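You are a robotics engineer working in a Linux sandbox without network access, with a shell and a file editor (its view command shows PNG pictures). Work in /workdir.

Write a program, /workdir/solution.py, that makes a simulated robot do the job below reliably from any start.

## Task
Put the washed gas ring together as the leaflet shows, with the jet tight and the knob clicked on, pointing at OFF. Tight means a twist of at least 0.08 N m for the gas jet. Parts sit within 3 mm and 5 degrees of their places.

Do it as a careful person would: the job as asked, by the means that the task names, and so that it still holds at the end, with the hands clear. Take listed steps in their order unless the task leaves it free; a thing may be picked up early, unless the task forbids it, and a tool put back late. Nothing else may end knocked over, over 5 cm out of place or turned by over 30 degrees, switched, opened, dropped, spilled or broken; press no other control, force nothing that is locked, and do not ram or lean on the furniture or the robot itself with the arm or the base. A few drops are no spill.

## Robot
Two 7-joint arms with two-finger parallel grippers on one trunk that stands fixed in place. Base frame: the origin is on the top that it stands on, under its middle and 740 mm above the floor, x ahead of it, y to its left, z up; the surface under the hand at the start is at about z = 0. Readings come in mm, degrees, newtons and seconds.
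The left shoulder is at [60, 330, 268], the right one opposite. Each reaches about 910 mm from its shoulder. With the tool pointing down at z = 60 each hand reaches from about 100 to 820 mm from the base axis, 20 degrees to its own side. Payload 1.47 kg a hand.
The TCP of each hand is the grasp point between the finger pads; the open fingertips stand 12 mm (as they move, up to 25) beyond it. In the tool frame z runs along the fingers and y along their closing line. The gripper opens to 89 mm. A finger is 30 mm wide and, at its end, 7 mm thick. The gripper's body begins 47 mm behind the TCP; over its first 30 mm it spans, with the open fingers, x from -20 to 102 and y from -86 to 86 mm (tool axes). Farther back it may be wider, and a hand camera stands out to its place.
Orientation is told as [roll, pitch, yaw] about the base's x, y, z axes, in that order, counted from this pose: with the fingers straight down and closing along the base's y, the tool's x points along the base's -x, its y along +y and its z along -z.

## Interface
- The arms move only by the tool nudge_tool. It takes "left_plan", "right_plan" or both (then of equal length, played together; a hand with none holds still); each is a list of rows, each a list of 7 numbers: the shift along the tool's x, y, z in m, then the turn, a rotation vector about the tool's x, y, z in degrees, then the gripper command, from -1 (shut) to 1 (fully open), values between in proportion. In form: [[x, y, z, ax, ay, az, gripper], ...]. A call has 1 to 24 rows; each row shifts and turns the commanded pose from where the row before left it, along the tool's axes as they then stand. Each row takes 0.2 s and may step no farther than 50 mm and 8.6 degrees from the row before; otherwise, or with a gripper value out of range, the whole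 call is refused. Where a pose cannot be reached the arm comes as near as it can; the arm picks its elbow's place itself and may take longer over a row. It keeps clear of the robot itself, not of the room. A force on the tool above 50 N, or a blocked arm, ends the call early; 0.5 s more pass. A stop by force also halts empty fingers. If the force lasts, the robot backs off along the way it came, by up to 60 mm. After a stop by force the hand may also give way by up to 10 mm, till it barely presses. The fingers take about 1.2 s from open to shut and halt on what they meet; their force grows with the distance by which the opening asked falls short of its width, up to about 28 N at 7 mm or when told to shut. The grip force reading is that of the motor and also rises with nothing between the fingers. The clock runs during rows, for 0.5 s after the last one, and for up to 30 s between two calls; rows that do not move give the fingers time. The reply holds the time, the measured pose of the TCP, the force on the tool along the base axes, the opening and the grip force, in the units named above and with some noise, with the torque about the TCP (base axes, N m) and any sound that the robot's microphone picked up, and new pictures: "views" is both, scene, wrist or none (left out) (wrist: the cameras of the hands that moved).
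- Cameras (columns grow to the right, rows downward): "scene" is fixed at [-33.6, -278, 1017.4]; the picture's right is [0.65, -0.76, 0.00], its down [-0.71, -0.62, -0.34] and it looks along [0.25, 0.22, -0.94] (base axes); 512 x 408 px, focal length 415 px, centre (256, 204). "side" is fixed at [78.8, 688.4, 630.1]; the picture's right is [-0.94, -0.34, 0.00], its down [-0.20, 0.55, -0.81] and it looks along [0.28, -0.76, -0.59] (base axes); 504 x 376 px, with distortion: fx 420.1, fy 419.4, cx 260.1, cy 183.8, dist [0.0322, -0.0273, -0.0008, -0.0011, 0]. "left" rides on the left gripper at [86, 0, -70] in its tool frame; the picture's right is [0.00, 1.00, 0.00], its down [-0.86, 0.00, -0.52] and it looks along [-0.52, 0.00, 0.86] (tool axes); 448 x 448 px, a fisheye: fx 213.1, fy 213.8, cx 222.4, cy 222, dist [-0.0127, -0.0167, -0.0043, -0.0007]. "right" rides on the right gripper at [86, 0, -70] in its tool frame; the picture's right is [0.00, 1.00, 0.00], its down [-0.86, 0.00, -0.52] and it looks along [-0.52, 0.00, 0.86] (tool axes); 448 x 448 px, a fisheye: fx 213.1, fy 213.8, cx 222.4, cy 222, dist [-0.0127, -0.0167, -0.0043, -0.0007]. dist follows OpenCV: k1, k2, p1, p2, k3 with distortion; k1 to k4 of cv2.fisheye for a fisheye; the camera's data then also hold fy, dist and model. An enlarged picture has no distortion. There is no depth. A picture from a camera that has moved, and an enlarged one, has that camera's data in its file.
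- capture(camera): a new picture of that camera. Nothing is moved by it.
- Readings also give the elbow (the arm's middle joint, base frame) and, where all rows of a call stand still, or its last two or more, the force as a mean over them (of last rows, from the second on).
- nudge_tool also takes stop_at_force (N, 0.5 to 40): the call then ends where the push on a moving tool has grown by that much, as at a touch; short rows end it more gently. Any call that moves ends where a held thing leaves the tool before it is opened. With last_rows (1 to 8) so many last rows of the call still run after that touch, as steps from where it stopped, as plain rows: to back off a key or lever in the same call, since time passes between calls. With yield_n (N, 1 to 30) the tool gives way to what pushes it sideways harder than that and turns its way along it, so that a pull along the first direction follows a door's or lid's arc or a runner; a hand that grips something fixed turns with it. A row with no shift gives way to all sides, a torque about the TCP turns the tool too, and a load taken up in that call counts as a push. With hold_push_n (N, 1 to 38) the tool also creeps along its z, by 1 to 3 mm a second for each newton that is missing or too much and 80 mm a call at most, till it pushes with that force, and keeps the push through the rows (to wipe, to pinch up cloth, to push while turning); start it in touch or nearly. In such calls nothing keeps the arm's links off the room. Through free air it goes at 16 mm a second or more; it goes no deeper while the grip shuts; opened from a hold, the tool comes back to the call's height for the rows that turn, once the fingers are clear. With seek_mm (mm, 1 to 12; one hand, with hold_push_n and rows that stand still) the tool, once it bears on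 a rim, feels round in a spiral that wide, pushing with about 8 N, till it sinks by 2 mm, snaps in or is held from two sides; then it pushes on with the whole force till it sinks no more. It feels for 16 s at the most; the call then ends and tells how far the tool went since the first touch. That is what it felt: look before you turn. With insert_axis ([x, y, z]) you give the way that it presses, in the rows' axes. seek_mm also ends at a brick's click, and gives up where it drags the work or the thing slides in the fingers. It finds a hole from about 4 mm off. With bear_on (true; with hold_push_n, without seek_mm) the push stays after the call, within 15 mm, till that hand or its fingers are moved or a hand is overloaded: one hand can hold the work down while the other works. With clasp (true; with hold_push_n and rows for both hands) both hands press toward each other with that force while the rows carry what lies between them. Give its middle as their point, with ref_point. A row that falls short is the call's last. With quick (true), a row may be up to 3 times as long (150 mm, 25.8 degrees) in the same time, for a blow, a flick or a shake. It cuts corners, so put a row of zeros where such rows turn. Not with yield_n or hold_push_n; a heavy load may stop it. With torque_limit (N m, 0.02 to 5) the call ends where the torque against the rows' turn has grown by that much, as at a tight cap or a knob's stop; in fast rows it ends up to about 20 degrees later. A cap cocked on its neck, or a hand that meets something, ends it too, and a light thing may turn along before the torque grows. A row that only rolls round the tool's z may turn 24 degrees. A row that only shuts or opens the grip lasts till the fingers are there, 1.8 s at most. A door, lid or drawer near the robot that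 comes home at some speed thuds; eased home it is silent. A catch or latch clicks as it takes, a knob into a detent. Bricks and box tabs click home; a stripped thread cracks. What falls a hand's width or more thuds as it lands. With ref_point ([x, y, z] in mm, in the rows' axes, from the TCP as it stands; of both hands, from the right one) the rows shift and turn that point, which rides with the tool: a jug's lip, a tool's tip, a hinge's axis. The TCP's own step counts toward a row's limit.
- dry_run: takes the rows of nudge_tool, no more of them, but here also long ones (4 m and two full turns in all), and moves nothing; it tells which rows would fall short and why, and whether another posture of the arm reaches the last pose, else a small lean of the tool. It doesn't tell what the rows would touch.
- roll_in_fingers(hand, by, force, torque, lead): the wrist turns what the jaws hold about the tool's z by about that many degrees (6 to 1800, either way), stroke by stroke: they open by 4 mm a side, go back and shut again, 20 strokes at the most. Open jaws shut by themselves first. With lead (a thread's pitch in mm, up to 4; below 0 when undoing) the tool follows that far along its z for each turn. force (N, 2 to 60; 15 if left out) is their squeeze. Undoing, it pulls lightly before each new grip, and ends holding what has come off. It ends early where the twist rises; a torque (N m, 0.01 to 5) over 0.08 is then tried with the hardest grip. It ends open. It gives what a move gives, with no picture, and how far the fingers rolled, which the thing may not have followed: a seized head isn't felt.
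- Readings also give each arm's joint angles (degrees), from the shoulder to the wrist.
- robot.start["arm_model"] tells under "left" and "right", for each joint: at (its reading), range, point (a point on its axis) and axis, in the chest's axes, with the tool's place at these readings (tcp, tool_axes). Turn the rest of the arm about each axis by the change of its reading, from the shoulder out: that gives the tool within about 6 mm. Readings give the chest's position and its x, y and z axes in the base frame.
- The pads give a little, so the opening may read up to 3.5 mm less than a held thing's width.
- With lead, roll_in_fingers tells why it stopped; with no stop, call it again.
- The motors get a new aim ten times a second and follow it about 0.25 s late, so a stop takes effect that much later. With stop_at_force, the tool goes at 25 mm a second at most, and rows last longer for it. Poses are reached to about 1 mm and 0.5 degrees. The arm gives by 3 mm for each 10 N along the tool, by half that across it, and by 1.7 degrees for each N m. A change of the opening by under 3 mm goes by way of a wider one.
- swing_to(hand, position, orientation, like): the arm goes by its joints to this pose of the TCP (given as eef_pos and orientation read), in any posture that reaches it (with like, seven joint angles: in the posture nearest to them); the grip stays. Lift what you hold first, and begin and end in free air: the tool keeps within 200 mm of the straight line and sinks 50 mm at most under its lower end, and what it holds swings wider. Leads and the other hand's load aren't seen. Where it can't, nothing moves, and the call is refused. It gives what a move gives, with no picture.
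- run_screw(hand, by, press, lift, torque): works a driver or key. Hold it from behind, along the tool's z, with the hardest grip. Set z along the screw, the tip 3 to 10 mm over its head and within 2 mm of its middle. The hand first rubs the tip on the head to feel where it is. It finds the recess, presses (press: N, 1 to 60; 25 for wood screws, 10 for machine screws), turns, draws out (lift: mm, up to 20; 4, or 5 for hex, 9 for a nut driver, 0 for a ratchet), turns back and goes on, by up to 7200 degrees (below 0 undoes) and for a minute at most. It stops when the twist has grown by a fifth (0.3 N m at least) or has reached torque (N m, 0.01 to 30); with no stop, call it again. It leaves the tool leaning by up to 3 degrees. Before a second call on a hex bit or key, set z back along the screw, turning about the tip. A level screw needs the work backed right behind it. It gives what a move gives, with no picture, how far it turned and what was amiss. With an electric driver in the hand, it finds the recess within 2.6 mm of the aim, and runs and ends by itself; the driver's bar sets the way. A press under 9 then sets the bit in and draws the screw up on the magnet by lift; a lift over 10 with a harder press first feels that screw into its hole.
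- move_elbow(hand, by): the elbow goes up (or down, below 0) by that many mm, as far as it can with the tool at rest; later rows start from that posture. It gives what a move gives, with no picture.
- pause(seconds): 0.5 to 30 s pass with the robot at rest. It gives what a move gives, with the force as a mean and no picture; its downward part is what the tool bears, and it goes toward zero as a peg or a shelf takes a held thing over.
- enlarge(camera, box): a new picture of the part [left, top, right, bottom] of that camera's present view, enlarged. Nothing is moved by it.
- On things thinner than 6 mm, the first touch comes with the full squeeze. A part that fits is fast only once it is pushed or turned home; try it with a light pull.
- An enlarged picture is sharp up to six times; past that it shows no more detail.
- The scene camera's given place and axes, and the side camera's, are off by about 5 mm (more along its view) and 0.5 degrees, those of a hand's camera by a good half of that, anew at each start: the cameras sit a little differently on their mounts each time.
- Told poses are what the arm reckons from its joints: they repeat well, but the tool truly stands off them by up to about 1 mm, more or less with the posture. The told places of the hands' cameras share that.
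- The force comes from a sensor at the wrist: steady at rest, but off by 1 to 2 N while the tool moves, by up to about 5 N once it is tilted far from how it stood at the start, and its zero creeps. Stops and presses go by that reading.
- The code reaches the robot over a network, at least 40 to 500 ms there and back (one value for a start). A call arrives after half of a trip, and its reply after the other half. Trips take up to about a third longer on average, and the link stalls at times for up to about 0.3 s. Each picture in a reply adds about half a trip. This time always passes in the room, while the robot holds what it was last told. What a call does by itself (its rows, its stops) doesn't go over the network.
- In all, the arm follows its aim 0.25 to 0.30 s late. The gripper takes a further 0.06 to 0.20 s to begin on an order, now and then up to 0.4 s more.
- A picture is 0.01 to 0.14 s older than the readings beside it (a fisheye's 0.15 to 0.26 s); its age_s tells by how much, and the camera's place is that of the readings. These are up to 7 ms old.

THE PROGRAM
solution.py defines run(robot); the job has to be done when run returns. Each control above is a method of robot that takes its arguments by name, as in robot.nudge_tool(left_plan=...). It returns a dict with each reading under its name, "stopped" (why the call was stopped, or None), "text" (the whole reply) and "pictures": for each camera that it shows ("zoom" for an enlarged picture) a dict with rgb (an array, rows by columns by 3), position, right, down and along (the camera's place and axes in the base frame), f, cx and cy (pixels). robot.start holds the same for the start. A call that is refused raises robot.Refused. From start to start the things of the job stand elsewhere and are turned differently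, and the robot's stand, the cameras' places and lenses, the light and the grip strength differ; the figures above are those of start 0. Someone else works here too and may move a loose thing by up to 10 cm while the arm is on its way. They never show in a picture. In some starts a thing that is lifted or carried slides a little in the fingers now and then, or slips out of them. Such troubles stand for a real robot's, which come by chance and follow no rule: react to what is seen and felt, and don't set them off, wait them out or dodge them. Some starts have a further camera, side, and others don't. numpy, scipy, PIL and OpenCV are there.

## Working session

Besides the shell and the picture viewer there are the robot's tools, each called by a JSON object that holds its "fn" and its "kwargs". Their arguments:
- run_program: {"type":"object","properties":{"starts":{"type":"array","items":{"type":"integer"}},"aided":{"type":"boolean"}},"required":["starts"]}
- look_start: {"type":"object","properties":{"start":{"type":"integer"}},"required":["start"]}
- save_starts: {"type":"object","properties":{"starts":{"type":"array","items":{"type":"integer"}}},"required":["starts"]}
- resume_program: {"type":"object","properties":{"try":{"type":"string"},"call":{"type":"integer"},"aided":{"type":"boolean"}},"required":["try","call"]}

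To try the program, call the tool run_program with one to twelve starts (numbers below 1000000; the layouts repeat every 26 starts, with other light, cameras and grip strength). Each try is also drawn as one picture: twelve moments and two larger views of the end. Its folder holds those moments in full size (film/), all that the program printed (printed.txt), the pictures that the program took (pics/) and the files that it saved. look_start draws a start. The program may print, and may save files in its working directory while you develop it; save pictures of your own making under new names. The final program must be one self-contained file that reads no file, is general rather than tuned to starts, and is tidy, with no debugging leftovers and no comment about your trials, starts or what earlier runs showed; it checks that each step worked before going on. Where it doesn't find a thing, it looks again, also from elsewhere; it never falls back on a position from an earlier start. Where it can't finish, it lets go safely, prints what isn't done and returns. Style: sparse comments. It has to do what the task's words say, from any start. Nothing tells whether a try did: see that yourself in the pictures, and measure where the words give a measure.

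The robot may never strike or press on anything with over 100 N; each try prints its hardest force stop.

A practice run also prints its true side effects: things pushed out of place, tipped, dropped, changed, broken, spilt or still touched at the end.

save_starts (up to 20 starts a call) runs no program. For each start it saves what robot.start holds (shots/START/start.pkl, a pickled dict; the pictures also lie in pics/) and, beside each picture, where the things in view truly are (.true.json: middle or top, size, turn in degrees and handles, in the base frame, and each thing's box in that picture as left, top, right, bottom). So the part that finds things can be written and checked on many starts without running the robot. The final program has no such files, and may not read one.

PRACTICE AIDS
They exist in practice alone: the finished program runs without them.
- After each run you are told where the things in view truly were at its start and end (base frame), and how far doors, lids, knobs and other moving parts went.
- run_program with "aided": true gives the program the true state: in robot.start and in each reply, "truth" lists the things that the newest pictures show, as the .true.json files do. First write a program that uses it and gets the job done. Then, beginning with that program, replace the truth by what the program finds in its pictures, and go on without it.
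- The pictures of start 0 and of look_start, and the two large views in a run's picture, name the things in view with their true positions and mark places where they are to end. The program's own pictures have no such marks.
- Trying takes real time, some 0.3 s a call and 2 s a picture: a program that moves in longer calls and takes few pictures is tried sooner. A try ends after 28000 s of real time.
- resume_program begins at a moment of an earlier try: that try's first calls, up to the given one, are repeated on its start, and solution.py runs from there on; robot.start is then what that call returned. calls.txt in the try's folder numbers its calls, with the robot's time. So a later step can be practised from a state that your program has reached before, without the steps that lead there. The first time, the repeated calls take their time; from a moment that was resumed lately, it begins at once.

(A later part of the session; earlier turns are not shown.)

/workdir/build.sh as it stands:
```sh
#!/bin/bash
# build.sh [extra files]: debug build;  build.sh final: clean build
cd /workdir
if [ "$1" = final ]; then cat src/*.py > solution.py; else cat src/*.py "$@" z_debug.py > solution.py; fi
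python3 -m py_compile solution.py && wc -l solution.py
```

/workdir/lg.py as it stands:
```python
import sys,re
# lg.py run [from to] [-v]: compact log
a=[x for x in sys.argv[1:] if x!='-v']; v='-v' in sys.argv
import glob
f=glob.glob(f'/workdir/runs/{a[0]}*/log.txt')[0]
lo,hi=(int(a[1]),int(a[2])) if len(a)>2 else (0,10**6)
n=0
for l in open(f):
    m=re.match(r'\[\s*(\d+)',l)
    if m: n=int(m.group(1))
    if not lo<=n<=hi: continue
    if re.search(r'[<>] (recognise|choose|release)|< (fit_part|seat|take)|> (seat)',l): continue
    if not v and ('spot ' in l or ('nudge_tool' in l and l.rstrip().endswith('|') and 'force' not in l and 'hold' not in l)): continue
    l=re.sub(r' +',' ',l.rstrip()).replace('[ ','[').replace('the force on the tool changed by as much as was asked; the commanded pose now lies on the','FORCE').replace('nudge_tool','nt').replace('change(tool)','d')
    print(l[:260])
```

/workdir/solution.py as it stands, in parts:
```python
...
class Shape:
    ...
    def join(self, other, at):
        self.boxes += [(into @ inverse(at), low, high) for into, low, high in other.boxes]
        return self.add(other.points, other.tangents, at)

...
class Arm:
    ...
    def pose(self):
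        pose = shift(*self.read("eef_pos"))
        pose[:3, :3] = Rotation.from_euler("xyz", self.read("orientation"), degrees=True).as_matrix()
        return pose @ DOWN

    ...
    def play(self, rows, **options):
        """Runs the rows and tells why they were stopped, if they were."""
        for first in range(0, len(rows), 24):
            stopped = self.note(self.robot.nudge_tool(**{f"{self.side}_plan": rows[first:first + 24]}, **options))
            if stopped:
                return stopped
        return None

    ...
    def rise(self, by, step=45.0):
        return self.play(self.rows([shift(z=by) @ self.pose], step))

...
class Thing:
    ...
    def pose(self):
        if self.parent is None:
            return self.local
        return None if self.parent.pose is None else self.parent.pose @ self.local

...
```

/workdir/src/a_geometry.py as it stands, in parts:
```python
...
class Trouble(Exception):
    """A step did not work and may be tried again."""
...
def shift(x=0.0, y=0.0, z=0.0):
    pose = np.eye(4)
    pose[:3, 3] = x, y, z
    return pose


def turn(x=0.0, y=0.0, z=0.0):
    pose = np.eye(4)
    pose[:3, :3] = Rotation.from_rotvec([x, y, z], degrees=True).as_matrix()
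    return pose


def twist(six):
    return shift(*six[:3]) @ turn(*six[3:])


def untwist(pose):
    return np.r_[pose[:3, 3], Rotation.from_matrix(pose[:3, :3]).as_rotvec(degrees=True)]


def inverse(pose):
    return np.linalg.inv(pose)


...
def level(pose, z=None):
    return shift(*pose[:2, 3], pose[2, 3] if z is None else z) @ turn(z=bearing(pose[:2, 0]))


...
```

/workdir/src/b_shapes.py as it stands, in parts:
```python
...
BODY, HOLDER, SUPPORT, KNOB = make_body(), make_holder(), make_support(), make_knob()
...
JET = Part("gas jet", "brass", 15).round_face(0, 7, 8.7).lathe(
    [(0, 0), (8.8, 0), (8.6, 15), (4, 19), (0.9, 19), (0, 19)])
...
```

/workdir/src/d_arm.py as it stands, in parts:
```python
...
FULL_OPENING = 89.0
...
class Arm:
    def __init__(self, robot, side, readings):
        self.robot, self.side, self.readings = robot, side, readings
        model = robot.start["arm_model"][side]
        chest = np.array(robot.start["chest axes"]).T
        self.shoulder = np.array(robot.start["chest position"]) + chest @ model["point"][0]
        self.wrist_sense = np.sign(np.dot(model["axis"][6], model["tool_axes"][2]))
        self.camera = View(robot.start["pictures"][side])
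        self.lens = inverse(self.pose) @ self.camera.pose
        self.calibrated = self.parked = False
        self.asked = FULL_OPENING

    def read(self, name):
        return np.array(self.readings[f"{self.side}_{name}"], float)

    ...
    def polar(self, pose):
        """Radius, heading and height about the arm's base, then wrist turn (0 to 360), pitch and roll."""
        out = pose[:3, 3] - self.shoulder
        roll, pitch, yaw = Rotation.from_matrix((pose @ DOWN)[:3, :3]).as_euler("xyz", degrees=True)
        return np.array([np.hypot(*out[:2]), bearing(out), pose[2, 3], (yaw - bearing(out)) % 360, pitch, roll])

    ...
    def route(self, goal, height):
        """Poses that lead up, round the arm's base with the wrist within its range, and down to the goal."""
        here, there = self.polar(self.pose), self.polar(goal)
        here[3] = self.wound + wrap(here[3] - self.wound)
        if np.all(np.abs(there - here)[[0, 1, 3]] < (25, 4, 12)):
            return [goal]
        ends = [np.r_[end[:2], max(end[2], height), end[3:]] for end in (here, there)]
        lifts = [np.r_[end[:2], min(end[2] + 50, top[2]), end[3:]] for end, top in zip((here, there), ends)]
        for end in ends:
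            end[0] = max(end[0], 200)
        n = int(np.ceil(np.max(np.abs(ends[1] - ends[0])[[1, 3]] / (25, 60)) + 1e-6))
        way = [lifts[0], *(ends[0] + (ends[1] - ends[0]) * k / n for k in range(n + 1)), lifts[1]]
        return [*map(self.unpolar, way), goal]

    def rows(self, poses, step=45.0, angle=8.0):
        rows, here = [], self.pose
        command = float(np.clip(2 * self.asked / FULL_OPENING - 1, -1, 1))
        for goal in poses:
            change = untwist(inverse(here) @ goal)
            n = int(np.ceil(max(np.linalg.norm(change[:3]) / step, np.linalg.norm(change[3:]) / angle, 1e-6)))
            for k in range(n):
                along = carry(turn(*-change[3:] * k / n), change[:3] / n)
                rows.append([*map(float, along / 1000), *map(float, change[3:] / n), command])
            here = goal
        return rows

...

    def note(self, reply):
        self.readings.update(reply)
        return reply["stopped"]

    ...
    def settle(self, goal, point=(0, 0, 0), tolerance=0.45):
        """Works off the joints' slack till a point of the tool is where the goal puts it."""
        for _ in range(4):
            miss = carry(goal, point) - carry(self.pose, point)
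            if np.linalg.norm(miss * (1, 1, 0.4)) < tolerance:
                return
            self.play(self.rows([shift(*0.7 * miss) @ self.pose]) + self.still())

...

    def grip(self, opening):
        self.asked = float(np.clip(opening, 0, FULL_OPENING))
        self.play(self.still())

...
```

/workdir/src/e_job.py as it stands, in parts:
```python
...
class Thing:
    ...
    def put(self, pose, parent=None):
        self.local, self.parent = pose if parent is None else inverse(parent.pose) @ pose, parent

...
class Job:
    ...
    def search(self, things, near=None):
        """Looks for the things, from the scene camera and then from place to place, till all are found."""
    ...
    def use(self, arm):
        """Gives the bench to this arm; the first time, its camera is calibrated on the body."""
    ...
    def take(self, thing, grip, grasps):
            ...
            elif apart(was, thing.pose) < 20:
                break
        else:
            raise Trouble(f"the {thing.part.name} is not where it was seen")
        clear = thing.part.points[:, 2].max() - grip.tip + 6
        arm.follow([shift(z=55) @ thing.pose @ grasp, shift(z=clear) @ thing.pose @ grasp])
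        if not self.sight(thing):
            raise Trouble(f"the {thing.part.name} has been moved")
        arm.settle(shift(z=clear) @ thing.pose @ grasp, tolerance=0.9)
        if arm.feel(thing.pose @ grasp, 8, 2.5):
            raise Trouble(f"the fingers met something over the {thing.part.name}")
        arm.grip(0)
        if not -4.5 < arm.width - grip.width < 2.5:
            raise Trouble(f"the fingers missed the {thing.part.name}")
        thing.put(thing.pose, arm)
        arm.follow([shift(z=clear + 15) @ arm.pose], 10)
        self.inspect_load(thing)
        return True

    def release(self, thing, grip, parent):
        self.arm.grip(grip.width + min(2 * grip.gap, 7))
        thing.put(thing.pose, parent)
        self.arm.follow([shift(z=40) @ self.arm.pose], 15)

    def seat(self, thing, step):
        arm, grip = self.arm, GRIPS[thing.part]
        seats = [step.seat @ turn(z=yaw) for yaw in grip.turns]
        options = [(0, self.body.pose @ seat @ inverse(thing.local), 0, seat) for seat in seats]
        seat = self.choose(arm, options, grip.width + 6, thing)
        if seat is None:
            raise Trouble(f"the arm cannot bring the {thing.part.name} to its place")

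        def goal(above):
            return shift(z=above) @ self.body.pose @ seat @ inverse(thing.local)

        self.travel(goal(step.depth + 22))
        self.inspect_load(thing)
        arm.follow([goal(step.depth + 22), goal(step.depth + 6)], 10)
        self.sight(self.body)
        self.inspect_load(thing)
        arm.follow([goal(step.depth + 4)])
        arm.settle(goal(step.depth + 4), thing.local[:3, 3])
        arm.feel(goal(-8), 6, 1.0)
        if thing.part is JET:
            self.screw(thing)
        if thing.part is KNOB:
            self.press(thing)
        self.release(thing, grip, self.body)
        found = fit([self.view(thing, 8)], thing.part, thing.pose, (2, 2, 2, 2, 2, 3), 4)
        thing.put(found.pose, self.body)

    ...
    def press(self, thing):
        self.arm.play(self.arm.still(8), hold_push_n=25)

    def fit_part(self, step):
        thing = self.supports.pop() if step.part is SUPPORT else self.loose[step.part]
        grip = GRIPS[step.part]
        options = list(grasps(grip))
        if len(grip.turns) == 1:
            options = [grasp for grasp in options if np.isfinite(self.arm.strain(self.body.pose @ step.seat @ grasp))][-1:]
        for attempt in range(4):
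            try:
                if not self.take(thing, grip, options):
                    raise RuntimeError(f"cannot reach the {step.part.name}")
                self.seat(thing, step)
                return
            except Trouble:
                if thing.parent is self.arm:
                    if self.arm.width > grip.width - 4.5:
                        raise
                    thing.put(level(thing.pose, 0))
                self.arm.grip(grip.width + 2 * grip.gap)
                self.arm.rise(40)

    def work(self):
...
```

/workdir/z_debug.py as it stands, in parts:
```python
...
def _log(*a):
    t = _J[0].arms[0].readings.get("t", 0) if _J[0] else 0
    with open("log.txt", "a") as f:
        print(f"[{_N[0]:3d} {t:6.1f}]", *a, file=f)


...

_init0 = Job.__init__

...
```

{"fn": "run_program", "kwargs": {"starts": [16]}}

```text
start 16: the program ran to its end; ended at 285 s after 107 calls; force stops 0; side effects: none; picture: runs/013_start16/film.png
truly, at the start (base frame, mm): spill dish middle [444.0, 38.0, 10.0], turned -93.0 degrees; mixing tube middle [156.0, -160.0, 15.0], turned 25.0 degrees; burner head middle [446.0, -359.0, 12.0], turned -86.0 degrees; flame ring middle [283.0, 7.0, 6.0], turned 8.0 degrees; ring cover middle [306.0, -368.0, 7.0], turned -86.0 degrees; inner crown middle [62.0, -177.0, 8.0], turned 58.0 degrees; flame cap middle [152.0, -250.0, 8.0], turned 170.0 degrees; pot support middle [295.0, -479.0, 47.0], turned -93.0 degrees; pot support middle [341.0, -481.0, 47.0], turned -93.0 degrees; pot support middle [387.0, -483.0, 47.0], turned -93.0 degrees; pot support middle [433.0, -485.0, 47.0], turned -93.0 degrees; gas jet middle [94.0, -96.0, 10.0], turned -126.0 degrees; gas knob middle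 [175.0, 41.0, 13.0], turned -164.0 degrees; gas ring body middle [402.0, -175.0, 38.0], turned -90.0 degrees; leaflet middle [634.0, -175.0, 133.0], turned -90.0 degrees; blue draining holder middle [364.0, -486.0, 16.0], turned -93.0 degrees
truly, at the end (base frame, mm): spill dish middle [412.0, -174.0, 68.0], turned -107.0 degrees; mixing tube middle [412.0, -176.0, 79.0], turned -53.0 degrees; burner head middle [433.0, -376.0, 12.0], turned -82.0 degrees; flame ring middle [283.0, 7.0, 6.0], turned 8.0 degrees; ring cover middle [306.0, -368.0, 7.0], turned -86.0 degrees; inner crown middle [62.0, -177.0, 8.0], turned 58.0 degrees; flame cap middle [152.0, -250.0, 8.0], turned 170.0 degrees; pot support middle [295.0, -479.0, 47.0], turned -93.0 degrees; pot support middle [341.0, -481.0, 47.0], turned -93.0 degrees; pot support middle [387.0, -483.0, 47.0], turned -93.0 degrees; pot support middle [433.0, -485.0, 47.0], turned -93.0 degrees; gas jet middle [412.0, -175.0, 74.0], turned -171.0 degrees; gas knob middle [175.0, 41.0, 13.0], turned -164.0 degrees; gas ring body middle [402.0, -175.0, 38.0], turned -90.0 degrees; leaflet middle [634.0, -175.0, 133.0], turned -90.0 degrees; blue draining holder middle [364.0, -486.0, 16.0], turned -93.0 degrees
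n.py", line 1052, in new
    r = old(self, *a, **k)
  File "solution.py", line 945, in fit_part
    raise RuntimeError(f"cannot reach the {step.part.name}")
RuntimeError: cannot reach the burner head
```

```bash
cd /workdir && python3 lg.py 013 88 110 -v
```

```text
[88 255.9] nt r 2 [412.8 -173.7 122.6] [-0.4 0.5 -135.5] F [0.2 0.1 0. ] T [-0.04 0.01 -0.02] w 27.7 |
[89 257.1] nt r 2 [412.4 -175.3 122.5] [-0.4 0.5 -135.5] F [0. -0.1 -0.2] T [0. -0.01 -0.03] w 27.7 |
[90 258.2] nt r 2 [412.9 -173.9 122.5] [-0.4 0.5 -135.5] F [0.1 -0.1 -0.2] T [0.01 0.02 -0.02] w 27.7 |
[91 259.4] nt r 24 {'stop_at_force': 6} [412.9 -173.8 112.9] [-0.3 0.9 -135.5] F [0. -0.9 0.5] T [-0.01 0.04 0.01] w 27.7 | stopped in row 12 (right hand): FORCE row's line, as far along as the tool got
[92 262.5] nt r 1 [412.9 -173.8 112.9] [-0.3 0.9 -135.5] F [0.1 -0.1 0.2] T [0. 0.01 -0.01] w 34.9 |
[93 264.1] nt r 4 [412.7 -173.9 153. ] [-0.3 0.9 -135.5] F [0. 0. -0.1] T [-0.01 0. -0.02] w 34.9 |
[94 265.7] FIT seat mixing tube score 0.12 n 184 d [-0.45 0.58 -0.81 0.41 -1.15 0.01] in body [0.54 -0.22 78.42 -1.04 0.88 -75.37]
[94 265.7] > fit_part burner head
[94 265.7] > take burner head[453.88 -348.44 0. 0. 0. 0. ] . .
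[96 265.7] nt r 20 [454.6 -349. 94.6] [0. 0.2 120.1] F [0.2 -0.1 0. ] T [-0.02 0.02 -0.01] w 46.8 |
[97 271.1] spot burner head [(0.68, [446.0, -359.0, -0.0, 0.0])]
[98 271.1] nt r 3 [446.2 -358.1 54.1] [0. -0.2 120.1] F [0. 0.1 0.4] T [-0.03 0. -0.02] w 46.8 |
[99 273.2] FIT sight burner head score 0.60 n 485 d [-0.23 -0.26 0. -0. -0. -0. ] in body [34.45 -184.13 -0. -0. 0. -0.06]
[100 273.2] nt r 7 {'stop_at_force': 8} [447.3 -358.9 37.7] [0. 0.2 120.2] F [0.1 -0.3 0.3] T [0.02 0.02 -0.03] w 46.8 |
[101 275.9] nt r 1 [446.8 -358.8 38.1] [0. 0.3 120.2] F [-0.2 0.2 0.4] T [-0.03 -0.03 -0.02] w 39.6 |
[102 277.8] nt r 4 [446.7 -359.2 68.5] [0. 0.3 120.2] F [0.1 -0.1 -1.4] T [0.01 0.02 -0.02] w 39.6 |
[103 279.3] FIT inspect_load burner head score 0.60 n 452 d [0.29 -0.2 -0.11 -0.09 -0.03 -0. ] in body [34.66 -184.68 30.51 -0.02 0.09 -0.06]
[105 279.3] nt r 12 [430.4 -232.8 158.7] [-0.1 0.2 120.5] F [0. -0.1 0. ] T [0.03 0. -0.04] w 0.0 | heard: thud stopped in row 9 (right hand): the held thing left the tool; the commanded pose is now the measured one
[105 282.6] ! TROUBLE in seat the right arm did not arrive (stopped in row 9 (right hand): the held thing left the tool; the commanded pose is now the measured one)
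[106 282.6] nt r 1 [431.2 -234.8 158.3] [-0.1 0.1 120.3] F [0. 0. 0.3] T [-0.02 0. -0.02] w 47.2 |
[107 284.3] nt r 1 [431.6 -234.5 198.2] [-0.2 0.1 120.3] F [0.1 0.1 0. ] T [-0.01 0.02 -0.02] w 47.2 |
[107 285.2] > take burner head[430.44 -232.82 0. 0. 0. 0.31] . .
[107 285.2] Traceback (most recent call last):
 File "solution.py", line 1089, in run
 _run0(_Robot(robot))
 ~~~~~^^^^^^^^^^^^^^^
 File "solution.py", line 967, in run
 Job(robot).work()
 ~~~~~~~~~~~~~~~^^
 File "solution.py", line 962, in work
 self.fit_part(step)
 ~~~~~~~~~~~~~^^^^^^
 File "solution.py", line 1052, in new
 r = old(self, *a, **k)
 File "solution.py", line 945, in fit_part
 raise RuntimeError(f"cannot reach the {step.part.name}")
RuntimeError: cannot reach the burner head
```

```bash
cd /workdir && cat > x.py <<'E'


def run(robot):
    np.set_printoptions(suppress=True, precision=1, linewidth=200)
    readings = dict(robot.start)
    a = Arm.__new__(Arm); a.robot, a.side, a.readings, a.asked = robot, "right", readings, 0
    a.rise(15)
    R = a.pose[:3, :3]; p0 = a.pose[:3, 3]; cum = np.zeros(3)
    out = []
    def go(d, n=1, still=1):
        d = np.array(d, float)
        a.play([[*map(float, R.T @ d / 1000 / n), 0, 0, 0, -1]] * n + [[0, 0, 0, 0, 0, 0, -1]] * still)
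        cum[:] += d
        out.append(f"{d} n{n} cum {cum} err {a.pose[:3,3] - p0 - cum}")
    for d in [0, 0, .2, .2, .2, .2, .2, -.2, -.2, -.2, -.2, -.2, .5, -.5, .5, -.5, 1, -1, 2, -2, 0, 5, -5]:
        go((0, d, 0))
    for d in [5, -5]: go((0, d, 0), 10)
    for d in [.3, .3, .3, -.3, -.3, -.3, 1, -1, 5, -5]:
        go((d, 0, 0))
    for d in [-5, -5, 10]: go((0, 0, d), 5)
    print("\n".join(out))
E
cat src/[a-d]*.py x.py > solution.py
```

```text
(no output)
```

{"fn": "resume_program", "kwargs": {"try": "runs/013_start16", "call": 90}}

```text
start 16: the program ran to its end; ended at 310 s after 39 calls; force stops 0; side effects: burner tube is still touched; picture: runs/014_start16/film.png
truly, at the start (base frame, mm): spill dish middle [444.0, 38.0, 10.0], turned -93.0 degrees; mixing tube middle [156.0, -160.0, 15.0], turned 25.0 degrees; burner head middle [446.0, -359.0, 12.0], turned -86.0 degrees; flame ring middle [283.0, 7.0, 6.0], turned 8.0 degrees; ring cover middle [306.0, -368.0, 7.0], turned -86.0 degrees; inner crown middle [62.0, -177.0, 8.0], turned 58.0 degrees; flame cap middle [152.0, -250.0, 8.0], turned 170.0 degrees; pot support middle [295.0, -479.0, 47.0], turned -93.0 degrees; pot support middle [341.0, -481.0, 47.0], turned -93.0 degrees; pot support middle [387.0, -483.0, 47.0], turned -93.0 degrees; pot support middle [433.0, -485.0, 47.0], turned -93.0 degrees; gas jet middle [94.0, -96.0, 10.0], turned -126.0 degrees; gas knob middle [175.0, 41.0, 13.0], turned -164.0 degrees; gas ring body middle [402.0, -175.0, 38.0], turned -90.0 degrees; leaflet middle [634.0, -175.0, 133.0], turned -90.0 degrees; blue draining holder middle [364.0, -486.0, 16.0], turned -93.0 degrees
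truly, at the end (base frame, mm): spill dish middle [412.0, -174.0, 68.0], turned -107.0 degrees; mixing tube middle [413.0, -174.0, 117.0], turned -51.0 degrees; burner head middle [446.0, -359.0, 12.0], turned -86.0 degrees; flame ring middle [283.0, 7.0, 6.0], turned 8.0 degrees; ring cover middle [306.0, -368.0, 7.0], turned -86.0 degrees; inner crown middle [62.0, -177.0, 8.0], turned 58.0 degrees; flame cap middle [152.0, -250.0, 8.0], turned 170.0 degrees; pot support middle [295.0, -479.0, 47.0], turned -93.0 degrees; pot support middle [341.0, -481.0, 47.0], turned -93.0 degrees; pot support middle [387.0, -483.0, 47.0], turned -93.0 degrees; pot support middle [433.0, -485.0, 47.0], turned -93.0 degrees; gas jet middle [412.0, -175.0, 74.0], turned -171.0 degrees; gas knob middle [175.0, 41.0, 13.0], turned -164.0 degrees; gas ring body middle [402.0, -175.0, 38.0], turned -90.0 degrees; leaflet middle [634.0, -175.0, 133.0], turned -90.0 degrees; blue draining holder middle [364.0, -486.0, 16.0], turned -93.0 degrees
[0. 0. 0.] n1 cum [0. 0. 0.] err [-0.3 -0.2  0.3]
[0. 0. 0.] n1 cum [0. 0. 0.] err [-0.3 -0.2  0.3]
[0.  0.2 0. ] n1 cum [0.  0.2 0. ] err [-0.3 -0.4  0.3]
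[0.  0.2 0. ] n1 cum [0.  0.4 0. ] err [ 0.1 -0.4  0. ]
[0.  0.2 0. ] n1 cum [0.  0.6 0. ] err [ 0.  -0.5  0.1]
[0.  0.2 0. ] n1 cum [0.  0.8 0. ] err [ 0.  -0.7  0.1]
[0.  0.2 0. ] n1 cum [0. 1. 0.] err [ 0.  -0.9  0.1]
[ 0.  -0.2  0. ] n1 cum [0.  0.8 0. ] err [ 0.  -0.7  0.1]
[ 0.  -0.2  0. ] n1 cum [0.  0.6 0. ] err [ 0.  -0.5  0.1]
[ 0.  -0.2  0. ] n1 cum [0.  0.4 0. ] err [ 0.  -0.3  0.1]
[ 0.  -0.2  0. ] n1 cum [0.  0.2 0. ] err [ 0.  -0.1  0.1]
[ 0.  -0.2  0. ] n1 cum [0. 0. 0.] err [0.  0.1 0.1]
[0.  0.5 0. ] n1 cum [0.  0.5 0. ] err [ 0.  -0.4  0.1]
[ 0.  -0.5  0. ] n1 cum [0. 0. 0.] err [0.  0.1 0.1]
[0.  0.5 0. ] n1 cum [0.  0.5 0. ] err [ 0.  -0.4  0.1]
[ 0.  -0.5  0. ] n1 cum [0. 0. 0.] err [0.  0.1 0.1]
[0. 1. 0.] n1 cum [0. 1. 0.] err [ 0.2 -0.2 -0.1]
[ 0. -1.  0.] n1 cum [0. 0. 0.] err [ 0.6 -0.1 -0.1]
[0. 2. 0.] n1 cum [0. 2. 0.] err [ 0.7 -0.6  0.2]
[ 0. -2.  0.] n1 cum [0. 0. 0.] err [0.  0.2 0. ]
[0. 0. 0.] n1 cum [0. 0. 0.] err [0.  0.1 0. ]
[0. 5. 0.] n1 cum [0. 5. 0.] err [-0.4 -0.7  0. ]
[ 0. -5.  0.] n1 cum [0. 0. 0.] err [-0.3  0.   0.2]
[0. 5. 0.] n10 cum [0. 5. 0.] err [-0.4  0.3 -0.1]
[ 0. -5.  0.] n10 cum [0. 0. 0.] err [-0.3 -0.5  0.4]
[0.3 0.  0. ] n1 cum [0.3 0.  0. ] err [0.3 0.1 0.1]
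[0.3 0.  0. ] n1 cum [0.6 0.  0. ] err [0.  0.1 0.1]
[0.3 0.  0. ] n1 cum [0.9 0.  0. ] err [-0.3  0.1  0.1]
[-0.3  0.   0. ] n1 cum [0.6 0.  0. ] err [0.  0.1 0.1]
[-0.3  0.   0. ] n1 cum [0.3 0.  0. ] err [0.3 0.1 0.1]
[-0.3  0.   0. ] n1 cum [-0.  0.  0.] err [0.6 0.1 0.1]
[1. 0. 0.] n1 cum [1. 0. 0.] err [-0.4  0.1  0.1]
[-1.  0.  0.] n1 cum [-0.  0.  0.] err [0.6 0.1 0.1]
[5. 0. 0.] n1 cum [5. 0. 0.] err [-0.1 -0.5  0.2]
[-5.  0.  0.] n1 cum [0. 0. 0.] err [ 0.5 -0.1 -0.1]
[ 0.  0. -5.] n5 cum [ 0.  0. -5.] err [-0.2  0.3  0. ]
[ 0.  0. -5.] n5 cum [  0.   0. -10.] err [ 0.2 -0.2  0.6]
[ 0.  0. 10.] n5 cum [0. 0. 0.] err [ 0.   0.  -0.1]
```

```bash
cd /workdir && python3 - <<'E'
p='src/d_arm.py'; s=open(p).read()
s=s.replace('''        self.asked = FULL_OPENING

''','''        self.asked = FULL_OPENING
        self.aim, self.doubt = self.pose, np.eye(6) * 0.01

''',1)
s=s.replace("rows, here = [], self.pose","rows, here = [], self.aim")
s=s.replace("here, there = self.polar(self.pose), self.polar(goal)","here, there = self.polar(self.aim), self.polar(goal)")
a=s.index("    def note(self"); b=s.index("    def grip(self")
s=s[:a]+'''    def note(self, reply, slack=None):
        """Takes in a reply. Rows go on from the commanded pose, which is not told, so a Kalman filter follows it."""
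        self.readings.update(reply)
        miss = np.r_[self.pose[:3, 3] - self.aim[:3, 3], untwist(self.pose @ inverse(self.aim))[3:]]
        lever = np.eye(6)
        lever[:3, 3:] = np.radians(np.cross(self.pose[:3, 3], np.eye(3)))
        doubt = lever @ self.doubt @ lever.T + np.diag([0.08] * 3 + [0.01] * 3) ** 2
        if slack is not None:
            doubt[:3, :3] += slack
        noise = np.diag([0.35] * 3 + [0.25] * 3) ** 2
        if miss @ np.linalg.solve(doubt + noise, miss) > 40:
            doubt += np.eye(6) * 1e4
        gain = doubt @ inverse(doubt + noise)
        step = gain @ miss
        self.aim = shift(*self.aim[:3, 3] + step[:3]) @ turn(*step[3:]) @ shift(*-self.aim[:3, 3]) @ self.aim
        self.doubt = inverse(lever) @ (doubt - gain @ doubt) @ inverse(lever).T
        return reply["stopped"]

    def play(self, rows, **options):
        """Runs the rows and tells why they were stopped, if they were."""
        for first in range(0, len(rows), 24):
            reply = self.robot.nudge_tool(**{f"{self.side}_plan": rows[first:first + 24]}, **options)
            way = -self.aim[:3, 3]
            for row in rows[first:first + 24]:
                self.aim = self.aim @ twist(np.multiply(row[:6], [1000] * 3 + [1] * 3))
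            way += self.aim[:3, 3]
            slack = np.eye(3) * 100 if "hold_push_n" in options else np.outer(way, way) * bool(reply["stopped"])
            if self.note(reply, slack):
                return reply["stopped"]
        return None

    def still(self, count=1):
        return self.rows([self.aim]) * count

    def follow(self, poses, step=45.0):
        stopped = self.play(self.rows(poses, step) + self.still())
        miss = untwist(inverse(self.pose) @ poses[-1])
        if stopped or np.linalg.norm(miss[:3]) > 6 or np.linalg.norm(miss[3:]) > 4:
            raise Trouble(f"the {self.side} arm did not arrive ({stopped or 'out of reach'})")

    def travel(self, goal, height):
        self.parked = False
        self.follow(self.route(goal, height))

    def feel(self, goal, force, step=4.0):
        """Goes to the goal slowly and tells whether it touched something on the way."""
        return self.play(self.rows([goal], step), stop_at_force=force)

    def push(self, force, **options):
        """Bears straight down with this force."""
        axis = [float(v) for v in -self.aim[2, :3]]
        return self.play(self.still(8), hold_push_n=force, insert_axis=axis, **options)

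    def rise(self, by, step=45.0):
        return self.play(self.rows([shift(z=by) @ self.aim], step))

'''+s[b:]
open(p,'w').write(s)

p='src/e_job.py'; s=open(p).read()
s=s.replace('''        arm.settle(shift(z=clear) @ thing.pose @ grasp, tolerance=0.9)
''','''        arm.follow([shift(z=clear) @ thing.pose @ grasp])
''').replace('''        arm.settle(goal(step.depth + 4), thing.local[:3, 3])
        arm.feel(goal(-8), 6, 1.0)
''','''        arm.feel(goal(-8), 8, 1.0)
        if thing.part not in (JET, KNOB) and thing.pose[2, 3] > step.seat[2, 3] + 1.5:
            arm.push(12, seek_mm=3)
''').replace("arm.follow([shift(z=clear + 15) @ arm.pose], 10)","arm.follow([shift(z=clear + 15) @ arm.aim], 10)").replace("self.arm.follow([shift(z=40) @ self.arm.pose], 15)","self.arm.follow([shift(z=40) @ self.arm.aim], 15)")
s=s.replace('''                    thing.put(level(thing.pose, 0))
                self.arm.grip(grip.width + 2 * grip.gap)
                self.arm.rise(40)
''','''                    thing.put(None)
                self.arm.grip(grip.width + 2 * grip.gap)
                self.arm.rise(40)
                self.search([thing], was[:2, 3])
                self.use(self.arms[0])
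''').replace('''        for attempt in range(4):
            try:
''','''        for attempt in range(4):
            was = thing.pose
            try:
''')
s=s.replace("        self.arm.play(self.arm.still(8), hold_push_n=25)","        self.arm.push(25)")
open(p,'w').write(s)
p='z_debug.py'; s=open(p).read()
s=s.replace('''_init0 = Job''','''_note0 = Arm.note


def _note(self, reply, slack=None):
    before = self.aim
    r = _note0(self, reply, slack)
    _log("      aim: step", untwist(self.aim)[:3] - untwist(before)[:3], "miss", self.pose[:3, 3] - self.aim[:3, 3], untwist(self.pose @ inverse(self.aim))[3:])
    return r


Arm.note = _note
_init0 = Job''')
open(p,'w').write(s)
p='lg.py'; s=open(p).read()
s=s.replace("    if not v and","    if 'aim:' in l and '-a' not in sys.argv: continue\n    if not v and").replace("if x!='-v']","if x[0]!='-']")
open(p,'w').write(s)
E
python3 - <<'E'
import numpy as np
p=np.array([1.,2,3]); w=np.array([.3,.5,.7])
print(np.cross(p,np.eye(3))@w, np.cross(w,p))
E
./build.sh
```

```text
[ 0.1 -0.2  0.1] [ 0.1 -0.2  0.1]
1124 solution.py
```

{"fn": "run_program", "kwargs": {"starts": [42]}}

```text
start 42: the program ran to its end; ended at 359 s after 165 calls; force stops 0; side effects: none; picture: runs/015_start42/film.png
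truly, at the start (base frame, mm): spill dish middle [444.0, 38.0, 10.0], turned -93.0 degrees; mixing tube middle [156.0, -160.0, 15.0], turned 25.0 degrees; burner head middle [446.0, -359.0, 12.0], turned -86.0 degrees; flame ring middle [283.0, 7.0, 6.0], turned 8.0 degrees; ring cover middle [306.0, -368.0, 7.0], turned -86.0 degrees; inner crown middle [62.0, -177.0, 8.0], turned 58.0 degrees; flame cap middle [152.0, -250.0, 8.0], turned 170.0 degrees; pot support middle [295.0, -479.0, 47.0], turned -93.0 degrees; pot support middle [341.0, -481.0, 47.0], turned -93.0 degrees; pot support middle [387.0, -483.0, 47.0], turned -93.0 degrees; pot support middle [433.0, -485.0, 47.0], turned -93.0 degrees; gas jet middle [94.0, -96.0, 10.0], turned -126.0 degrees; gas knob middle [175.0, 41.0, 13.0], turned -164.0 degrees; blue draining holder middle [364.0, -486.0, 16.0], turned -93.0 degrees; gas ring body middle [402.0, -175.0, 38.0], turned -90.0 degrees; leaflet middle [634.0, -175.0, 133.0], turned -90.0 degrees
truly, at the end (base frame, mm): spill dish middle [413.0, -174.0, 68.0], turned -153.0 degrees; mixing tube middle [412.0, -175.0, 79.0], turned -51.0 degrees; burner head middle [412.0, -175.0, 86.0], turned -100.0 degrees; flame ring middle [412.0, -175.0, 93.0], turned -22.0 degrees; ring cover middle [412.0, -175.0, 101.0], turned -89.0 degrees; inner crown middle [62.0, -177.0, 8.0], turned 58.0 degrees; flame cap middle [152.0, -250.0, 8.0], turned 170.0 degrees; pot support middle [295.0, -479.0, 47.0], turned -93.0 degrees; pot support middle [341.0, -481.0, 47.0], turned -93.0 degrees; pot support middle [387.0, -483.0, 47.0], turned -93.0 degrees; pot support middle [433.0, -485.0, 47.0], turned -93.0 degrees; gas jet middle [412.0, -175.0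, 74.0], turned -156.0 degrees; gas knob middle [175.0, 41.0, 13.0], turned -164.0 degrees; gas ring body middle [402.0, -175.0, 38.0], turned -90.0 degrees; leaflet middle [634.0, -175.0, 133.0], turned -90.0 degrees; blue draining holder middle [364.0, -486.0, 16.0], turned -93.0 degrees
n.py", line 1073, in new
    r = old(self, *a, **k)
  File "solution.py", line 964, in fit_part
    raise RuntimeError(f"cannot reach the {step.part.name}")
RuntimeError: cannot reach the inner crown
```

```bash
cd /workdir && python3 lg.py 015 20 170 | grep -v "^ " | cut -c1-210; grep "aim:" runs/015_start42/log.txt | sed 's/.*miss//' | tr -d '[]' | python3 -c "
import sys,numpy as np
a=np.loadtxt(sys.stdin); print(a.std(0).round(2),abs(a).max(0).round(2))"
```

```text
[22 56.2] < calibrate = None
[26 70.5] < hand_views = .
[26 70.5] > hand_views [99.35 -492.99]
[29 76.0] < hand_views = .
[29 76.0] > hand_views [279.35 -272.99]
[32 81.7] < hand_views = .
[32 81.7] > hand_views [279.35 -492.99]
[35 86.2] < hand_views = .
[35 86.2] < search = None
[35 86.2] > fit_part spill dish
[35 86.2] > take spill dish[428.76 47.94 0. 0. 0. 0.01] . .
[40 95.9] FIT sight spill dish score 0.49 n 347 d [-1.15 0.76 0.25 -0.01 0.13 0.02] in body [31.05 213.7 -0.04 0.11 -0.07 -0.04]
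[42 97.2] nt r 8 {'stop_at_force': 8} [381.4 74.4 30.9] [16.1 0.2 -120. ] F [0.3 0.1 0.1] T [0.01 0.06 -0.02] w 20.0 |
[45 102.5] FIT inspect_load spill dish score 0.70 n 325 d [-0.84 -0.64 0.98 0.17 -0. -0. ] in body [30.18 213.07 31.15 0.14 0.24 -0.04]
[48 106.4] FIT inspect_load spill dish score 0.67 n 326 d [0.03 -0.1 0.21 0.17 0.04 0.01] in body [0.07 0.33 85.45 0.39 0.05 -59.94]
[50 108.1] FIT sight gas ring body score 0.68 n 359 d [-0.2 0.05 0.03 -0.02 -0.04 -0.07] in body [-0.2 -0.06 -0.01 -0.02 0.06 0.06]
[51 108.1] FIT inspect_load spill dish score 0.70 n 326 d [-0.04 0.04 0.07 -0.03 -0.01 -0. ] in body [0.62 -0.02 69.12 0.27 -0.01 -60. ]
[53 109.6] nt r 19 {'stop_at_force': 8} [412.2 -104.4 89.2] [16.1 0.2 -179.9] F [-0.5 0.5 0.3] T [-0.01 0.06 -0.02] w 4.8 | stopped in row 17 (right hand): FORCE row's line, as far along as the tool got
[56 116.0] FIT seat spill dish score 0.80 n 331 d [0.11 0.01 0.02 -0.16 -0.09 -0.03] in body [0.27 0.26 56.81 0.01 0.08 -60. ]
[56 116.0] > fit_part gas jet
[56 116.0] > take gas jet[83.54 -87.19 0. 0. 0. 0. ] . .
[61 121.9] FIT sight gas jet score 0.77 n 107 d [0.17 0.18 0. -0. -0.01 0. ] in body [-318.12 78.47 -0. -0.01 0.01 -0.12]
[63 123.2] nt r 9 {'stop_at_force': 8} [93. -96.3 27.5] [0.1 0. -150. ] F [0.1 0. -0.1] T [0.01 0.01 0. ] w 34.0 |
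[66 128.7] FIT inspect_load gas jet score 0.67 n 103 d [-0.58 -0.45 0.08 0.12 -0.47 0. ] in body [-319.12 78.33 37.02 -0.21 0.42 -0.12]
[69 132.8] FIT inspect_load gas jet score 0.73 n 103 d [0.05 0. -0.15 -0.02 -0.23 -0. ] in body [-0.1 0.04 95.07 0.05 0.22 -29.92]
[71 134.5] FIT sight gas ring body score 0.66 n 450 d [-0.06 0.12 0.06 0.01 -0.06 0.12] in body [-0.06 -0.12 -0.06 0.01 0.06 -0.12]
[72 134.5] FIT inspect_load gas jet score 0.74 n 103 d [-0.16 -0.06 0.22 -0.01 -0.04 -0. ] in body [-0.5 0.32 79.24 0.03 0.25 -29.9 ]
[74 136.0] nt r 22 {'stop_at_force': 8} [411.8 -174.7 95.3] [0. 0.7 -179.8] F [0.3 -0.4 0.6] T [0.01 0.05 0.01] w 17.6 | stopped in row 15 (right hand): FORCE row's line, as far along as the tool got
[74 139.6] > screw gas jet[411.08 -174.56 67.64 0.06 0.15 -29.8 ]
[75 139.6] roll_in_fingers r 0 {'hand': 'right', 'by': 1800, 'force': 15, 'torque': 0.15, 'lead': 1.0} [411.6 -174.4 91.5] [-0.7 0.2 49.7] F [0.3 -0.3 0.1] T [0.06 0.04 -0.01] w 26.4 | fingers rolled: 1030.0 st
[76 200.7] roll_in_fingers r 0 {'hand': 'right', 'by': 1800, 'force': 15, 'torque': 0.15, 'lead': 1.0} [411.5 -174.6 90.1] [0.5 0.3 -134. ] F [0.3 0. -0.1] T [0.01 0.05 0. ] w 26.4 | fingers rolled: 394.0 strok
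[76 245.0] < screw gas jet[410.94 -175.33 62.45 -0.65 0.17 16. ] = None
[79 247.8] FIT seat gas jet score 0.84 n 107 d [0.46 0.2 -1.06 0.28 0.27 0. ] in body [0.26 -0.45 63.52 -0.26 0.13 15.99]
[79 247.8] > fit_part mixing tube
[79 247.8] > take mixing tube[145.98 -150.19 0. 0. 0. 0. ] . .
[84 254.3] FIT sight mixing tube score 0.73 n 179 d [-0.51 1.05 -0.04 -0.01 0.01 0. ] in body [-254.27 13.85 0.04 0.01 -0.01 -0.01]
[86 255.5] nt r 11 {'stop_at_force': 8} [156.7 -161. 34.5] [0. 0. -89.9] F [0.1 0. 0.1] T [0.01 0. 0. ] w 44.0 |
[89 261.6] FIT inspect_load mixing tube score 0.65 n 163 d [-0.58 -0.31 0.18 -0.04 -0.56 0. ] in body [-254.48 13.27 40.92 -0.56 -0.04 -0.01]
[92 265.9] FIT inspect_load mixing tube score 0.68 n 163 d [0.53 0.01 -0.23 -0.04 0.44 -0. ] in body [1.01 0.27 105.16 0.58 -0.27 -75.01]
[94 267.5] FIT sight gas ring body score 0.54 n 439 d [1.13 0.59 -0.06 0.04 -0.01 -0.02] in body [1.25 -0.27 0.07 0.04 0.02 0.02]
[95 267.5] FIT inspect_load mixing tube score 0.65 n 163 d [-0.81 -0.04 0.46 0.02 -0.56 0. ] in body [-2.12 -0.21 88.09 -0.31 0.45 -75.03]
[97 269.0] nt r 24 {'stop_at_force': 8} [412.5 -175. 99.4] [-0.2 0.6 -164.9] F [-1.3 -0.9 2.6] T [0.01 0.11 0. ] w 27.6 |
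[98 274.4] nt r 8 {'stop_at_force': 8} [412.7 -175.1 99.3] [0. 0.6 -164.9] F [0.2 -0.6 0.4] T [-0.02 0.08 0. ] w 27.6 | stopped in row 4 (right hand): FORCE row's line, as far along as the tool got
[101 278.7] FIT seat mixing tube score 0.76 n 183 d [0.62 0. -0.48 -0.15 0.07 -0. ] in body [0.54 -0.01 64.77 -0.14 -0.16 -74.93]
[101 278.7] > fit_part burner head
[101 278.7] > take burner head[433.77 -345.79 0. 0. 0. 0.01] . .
[106 284.9] FIT sight burner head score 0.58 n 482 d [-0.26 0.18 -0.16 -0.01 -0.05 0.01] in body [34.01 -184.57 0.16 0.04 0.04 -0.06]
[108 286.2] nt r 7 {'stop_at_force': 8} [446.5 -359.5 38.9] [0.1 0. 120.1] F [0.3 0.1 0.2] T [0. 0.04 0. ] w 46.8 |
[111 291.5] FIT inspect_load burner head score 0.62 n 463 d [0.45 -0.04 -0.8 0.05 0.17 0. ] in body [34.68 -184.92 30.9 -0.09 0.01 -0.06]
[114 295.1] FIT inspect_load burner head score 0.62 n 462 d [0.03 0.02 -0.01 -0.03 0.11 0. ] in body [-0.48 0.19 115.82 0.04 0.22 -14.96]
[116 296.8] FIT sight gas ring body score 0.70 n 407 d [0.21 0.34 -0.03 -0.02 0.03 -0.03] in body [-0.27 -0.29 0.03 -0.03 0.01 0.03]
[117 296.8] FIT inspect_load burner head score 0.62 n 463 d [0.05 0.01 -0.05 -0.05 0.03 0. ] in body [0. 0.04 99.86 -0.01 0.25 -15. ]
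[119 298.4] nt r 20 {'stop_at_force': 8} [412.4 -174.6 115.6] [0.2 -0.3 105.2] F [-0.2 0.1 -1.4] T [-0.02 -0.04 0. ] w 39.6 |
[122 305.5] FIT seat burner head score 0.59 n 571 d [0.33 0.35 3.32 0.27 0.21 -0. ] in body [0.24 -0.25 74.44 -0.1 -0.08 -15. ]
[122 305.5] > fit_part flame ring
[122 305.5] > take flame ring[270.8 16.45 0. 0. 0. 0.01] . .
[127 311.1] FIT sight flame ring score 0.70 n 300 d [-0.14 0.34 0.08 -0.02 0.07 -0. ] in body [-128.86 182.92 -0.08 -0.08 -0.02 -0.05]
[129 312.3] nt r 5 {'stop_at_force': 8} [245.4 -14.4 31.7] [0. 0. 120.1] F [0.2 -0.2 0. ] T [0.04 0.01 -0.01] w 28.4 |
[132 317.0] FIT inspect_load flame ring score 0.74 n 279 d [0.05 -0.79 0.23 -0.08 0.33 0. ] in body [-128.49 182.73 26.5 -0.29 0.04 -0.15]
[135 320.5] FIT inspect_load flame ring score 0.76 n 280 d [0.04 0.05 0.07 -0.38 0.03 0. ] in body [-1.12 0.26 132.25 -0.04 0.69 -29.95]
[137 322.1] FIT sight gas ring body score 0.70 n 391 d [0.2 -0.35 -0.06 -0.01 0.05 0.08] in body [0.35 -0.2 0.07 -0.05 0.01 -0.08]
[138 322.1] FIT inspect_load flame ring score 0.77 n 279 d [0.03 -0.01 0.07 -0.02 -0. 0. ] in body [-0.42 -0.26 116.6 -0.02 -0.13 -29.97]
[140 323.7] nt r 24 {'stop_at_force': 8} [367.7 -175. 122.7] [-0.6 -0.3 90.3] F [0.5 -0.1 -2. ] T [0.01 0.17 0. ] w 15.6 |
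[141 329.1] nt r 1 {'stop_at_force': 8} [367.6 -175.2 122.1] [-0.6 -0.3 90.3] F [0.5 -0.3 -2.3] T [0.05 0.16 0. ] w 15.6 |
[144 332.6] FIT seat flame ring score 0.56 n 278 d [1.79 1.49 2.05 -0.35 0.95 -0.01] in body [-0.78 -0.97 88.52 -1.05 -0.04 -29.87]
[144 332.6] > fit_part ring cover
[144 332.6] > take ring cover[294.34 -354.9 0. 0. 0. 0.01] . .
[149 338.2] FIT sight ring cover score 0.66 n 319 d [-0.1 0.07 -0.04 -0. 0.01 0. ] in body [-106.24 -192.76 0.04 -0.01 0.01 0.02]
[151 339.5] nt r 6 {'stop_at_force': 8} [343.2 -388.9 29. ] [-0.1 -0.1 60. ] F [0.3 -0.4 0. ] T [0.07 0.03 -0.01] w 32.0 |
[154 344.2] FIT inspect_load ring cover score 0.70 n 328 d [-1.39 0.46 -0.24 0.04 0.08 0. ] in body [-106.4 -191.25 29.97 -0.13 -0.08 0.02]
[157 347.8] FIT inspect_load ring cover score 0.67 n 328 d [-0.01 0.04 0.06 -0.03 0.04 0. ] in body [0.61 0.05 140.23 -0.01 0.22 -0.08]
[159 349.5] FIT sight gas ring body score 0.77 n 354 d [-0.03 0.11 -0.03 -0.01 0.04 -0.03] in body [-0.08 0.08 0.03 -0.03 0.03 0.03]
[160 349.5] FIT inspect_load ring cover score 0.69 n 328 d [0. 0. 0.03 -0.03 -0. 0. ] in body [0.59 0.18 123.8 0.01 0.25 -0.11]
[162 351.0] nt r 24 {'stop_at_force': 8} [449.3 -197.6 126.7] [-0.1 -0.1 60. ] F [0.8 -0.1 -1.6] T [-0.02 0.06 0. ] w 22.0 |
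[165 359.1] FIT seat ring cover score 0.53 n 366 d [0.93 -0.7 2.76 0.49 0.86 -0.01] in body [0.38 -0.99 95.19 -1.08 0.09 -0. ]
[165 359.1] > fit_part inner crown
[165 359.1] > take inner crown[52.02 -167.12 0. 0. 0. 0. ] . .
[165 359.1] Traceback (most recent call last):
RuntimeError: cannot reach the inner crown

[0.26 0.21 0.26 0.12 0.12 0.07] [0.69 0.54 0.83 0.31 0.29 0.23]
```

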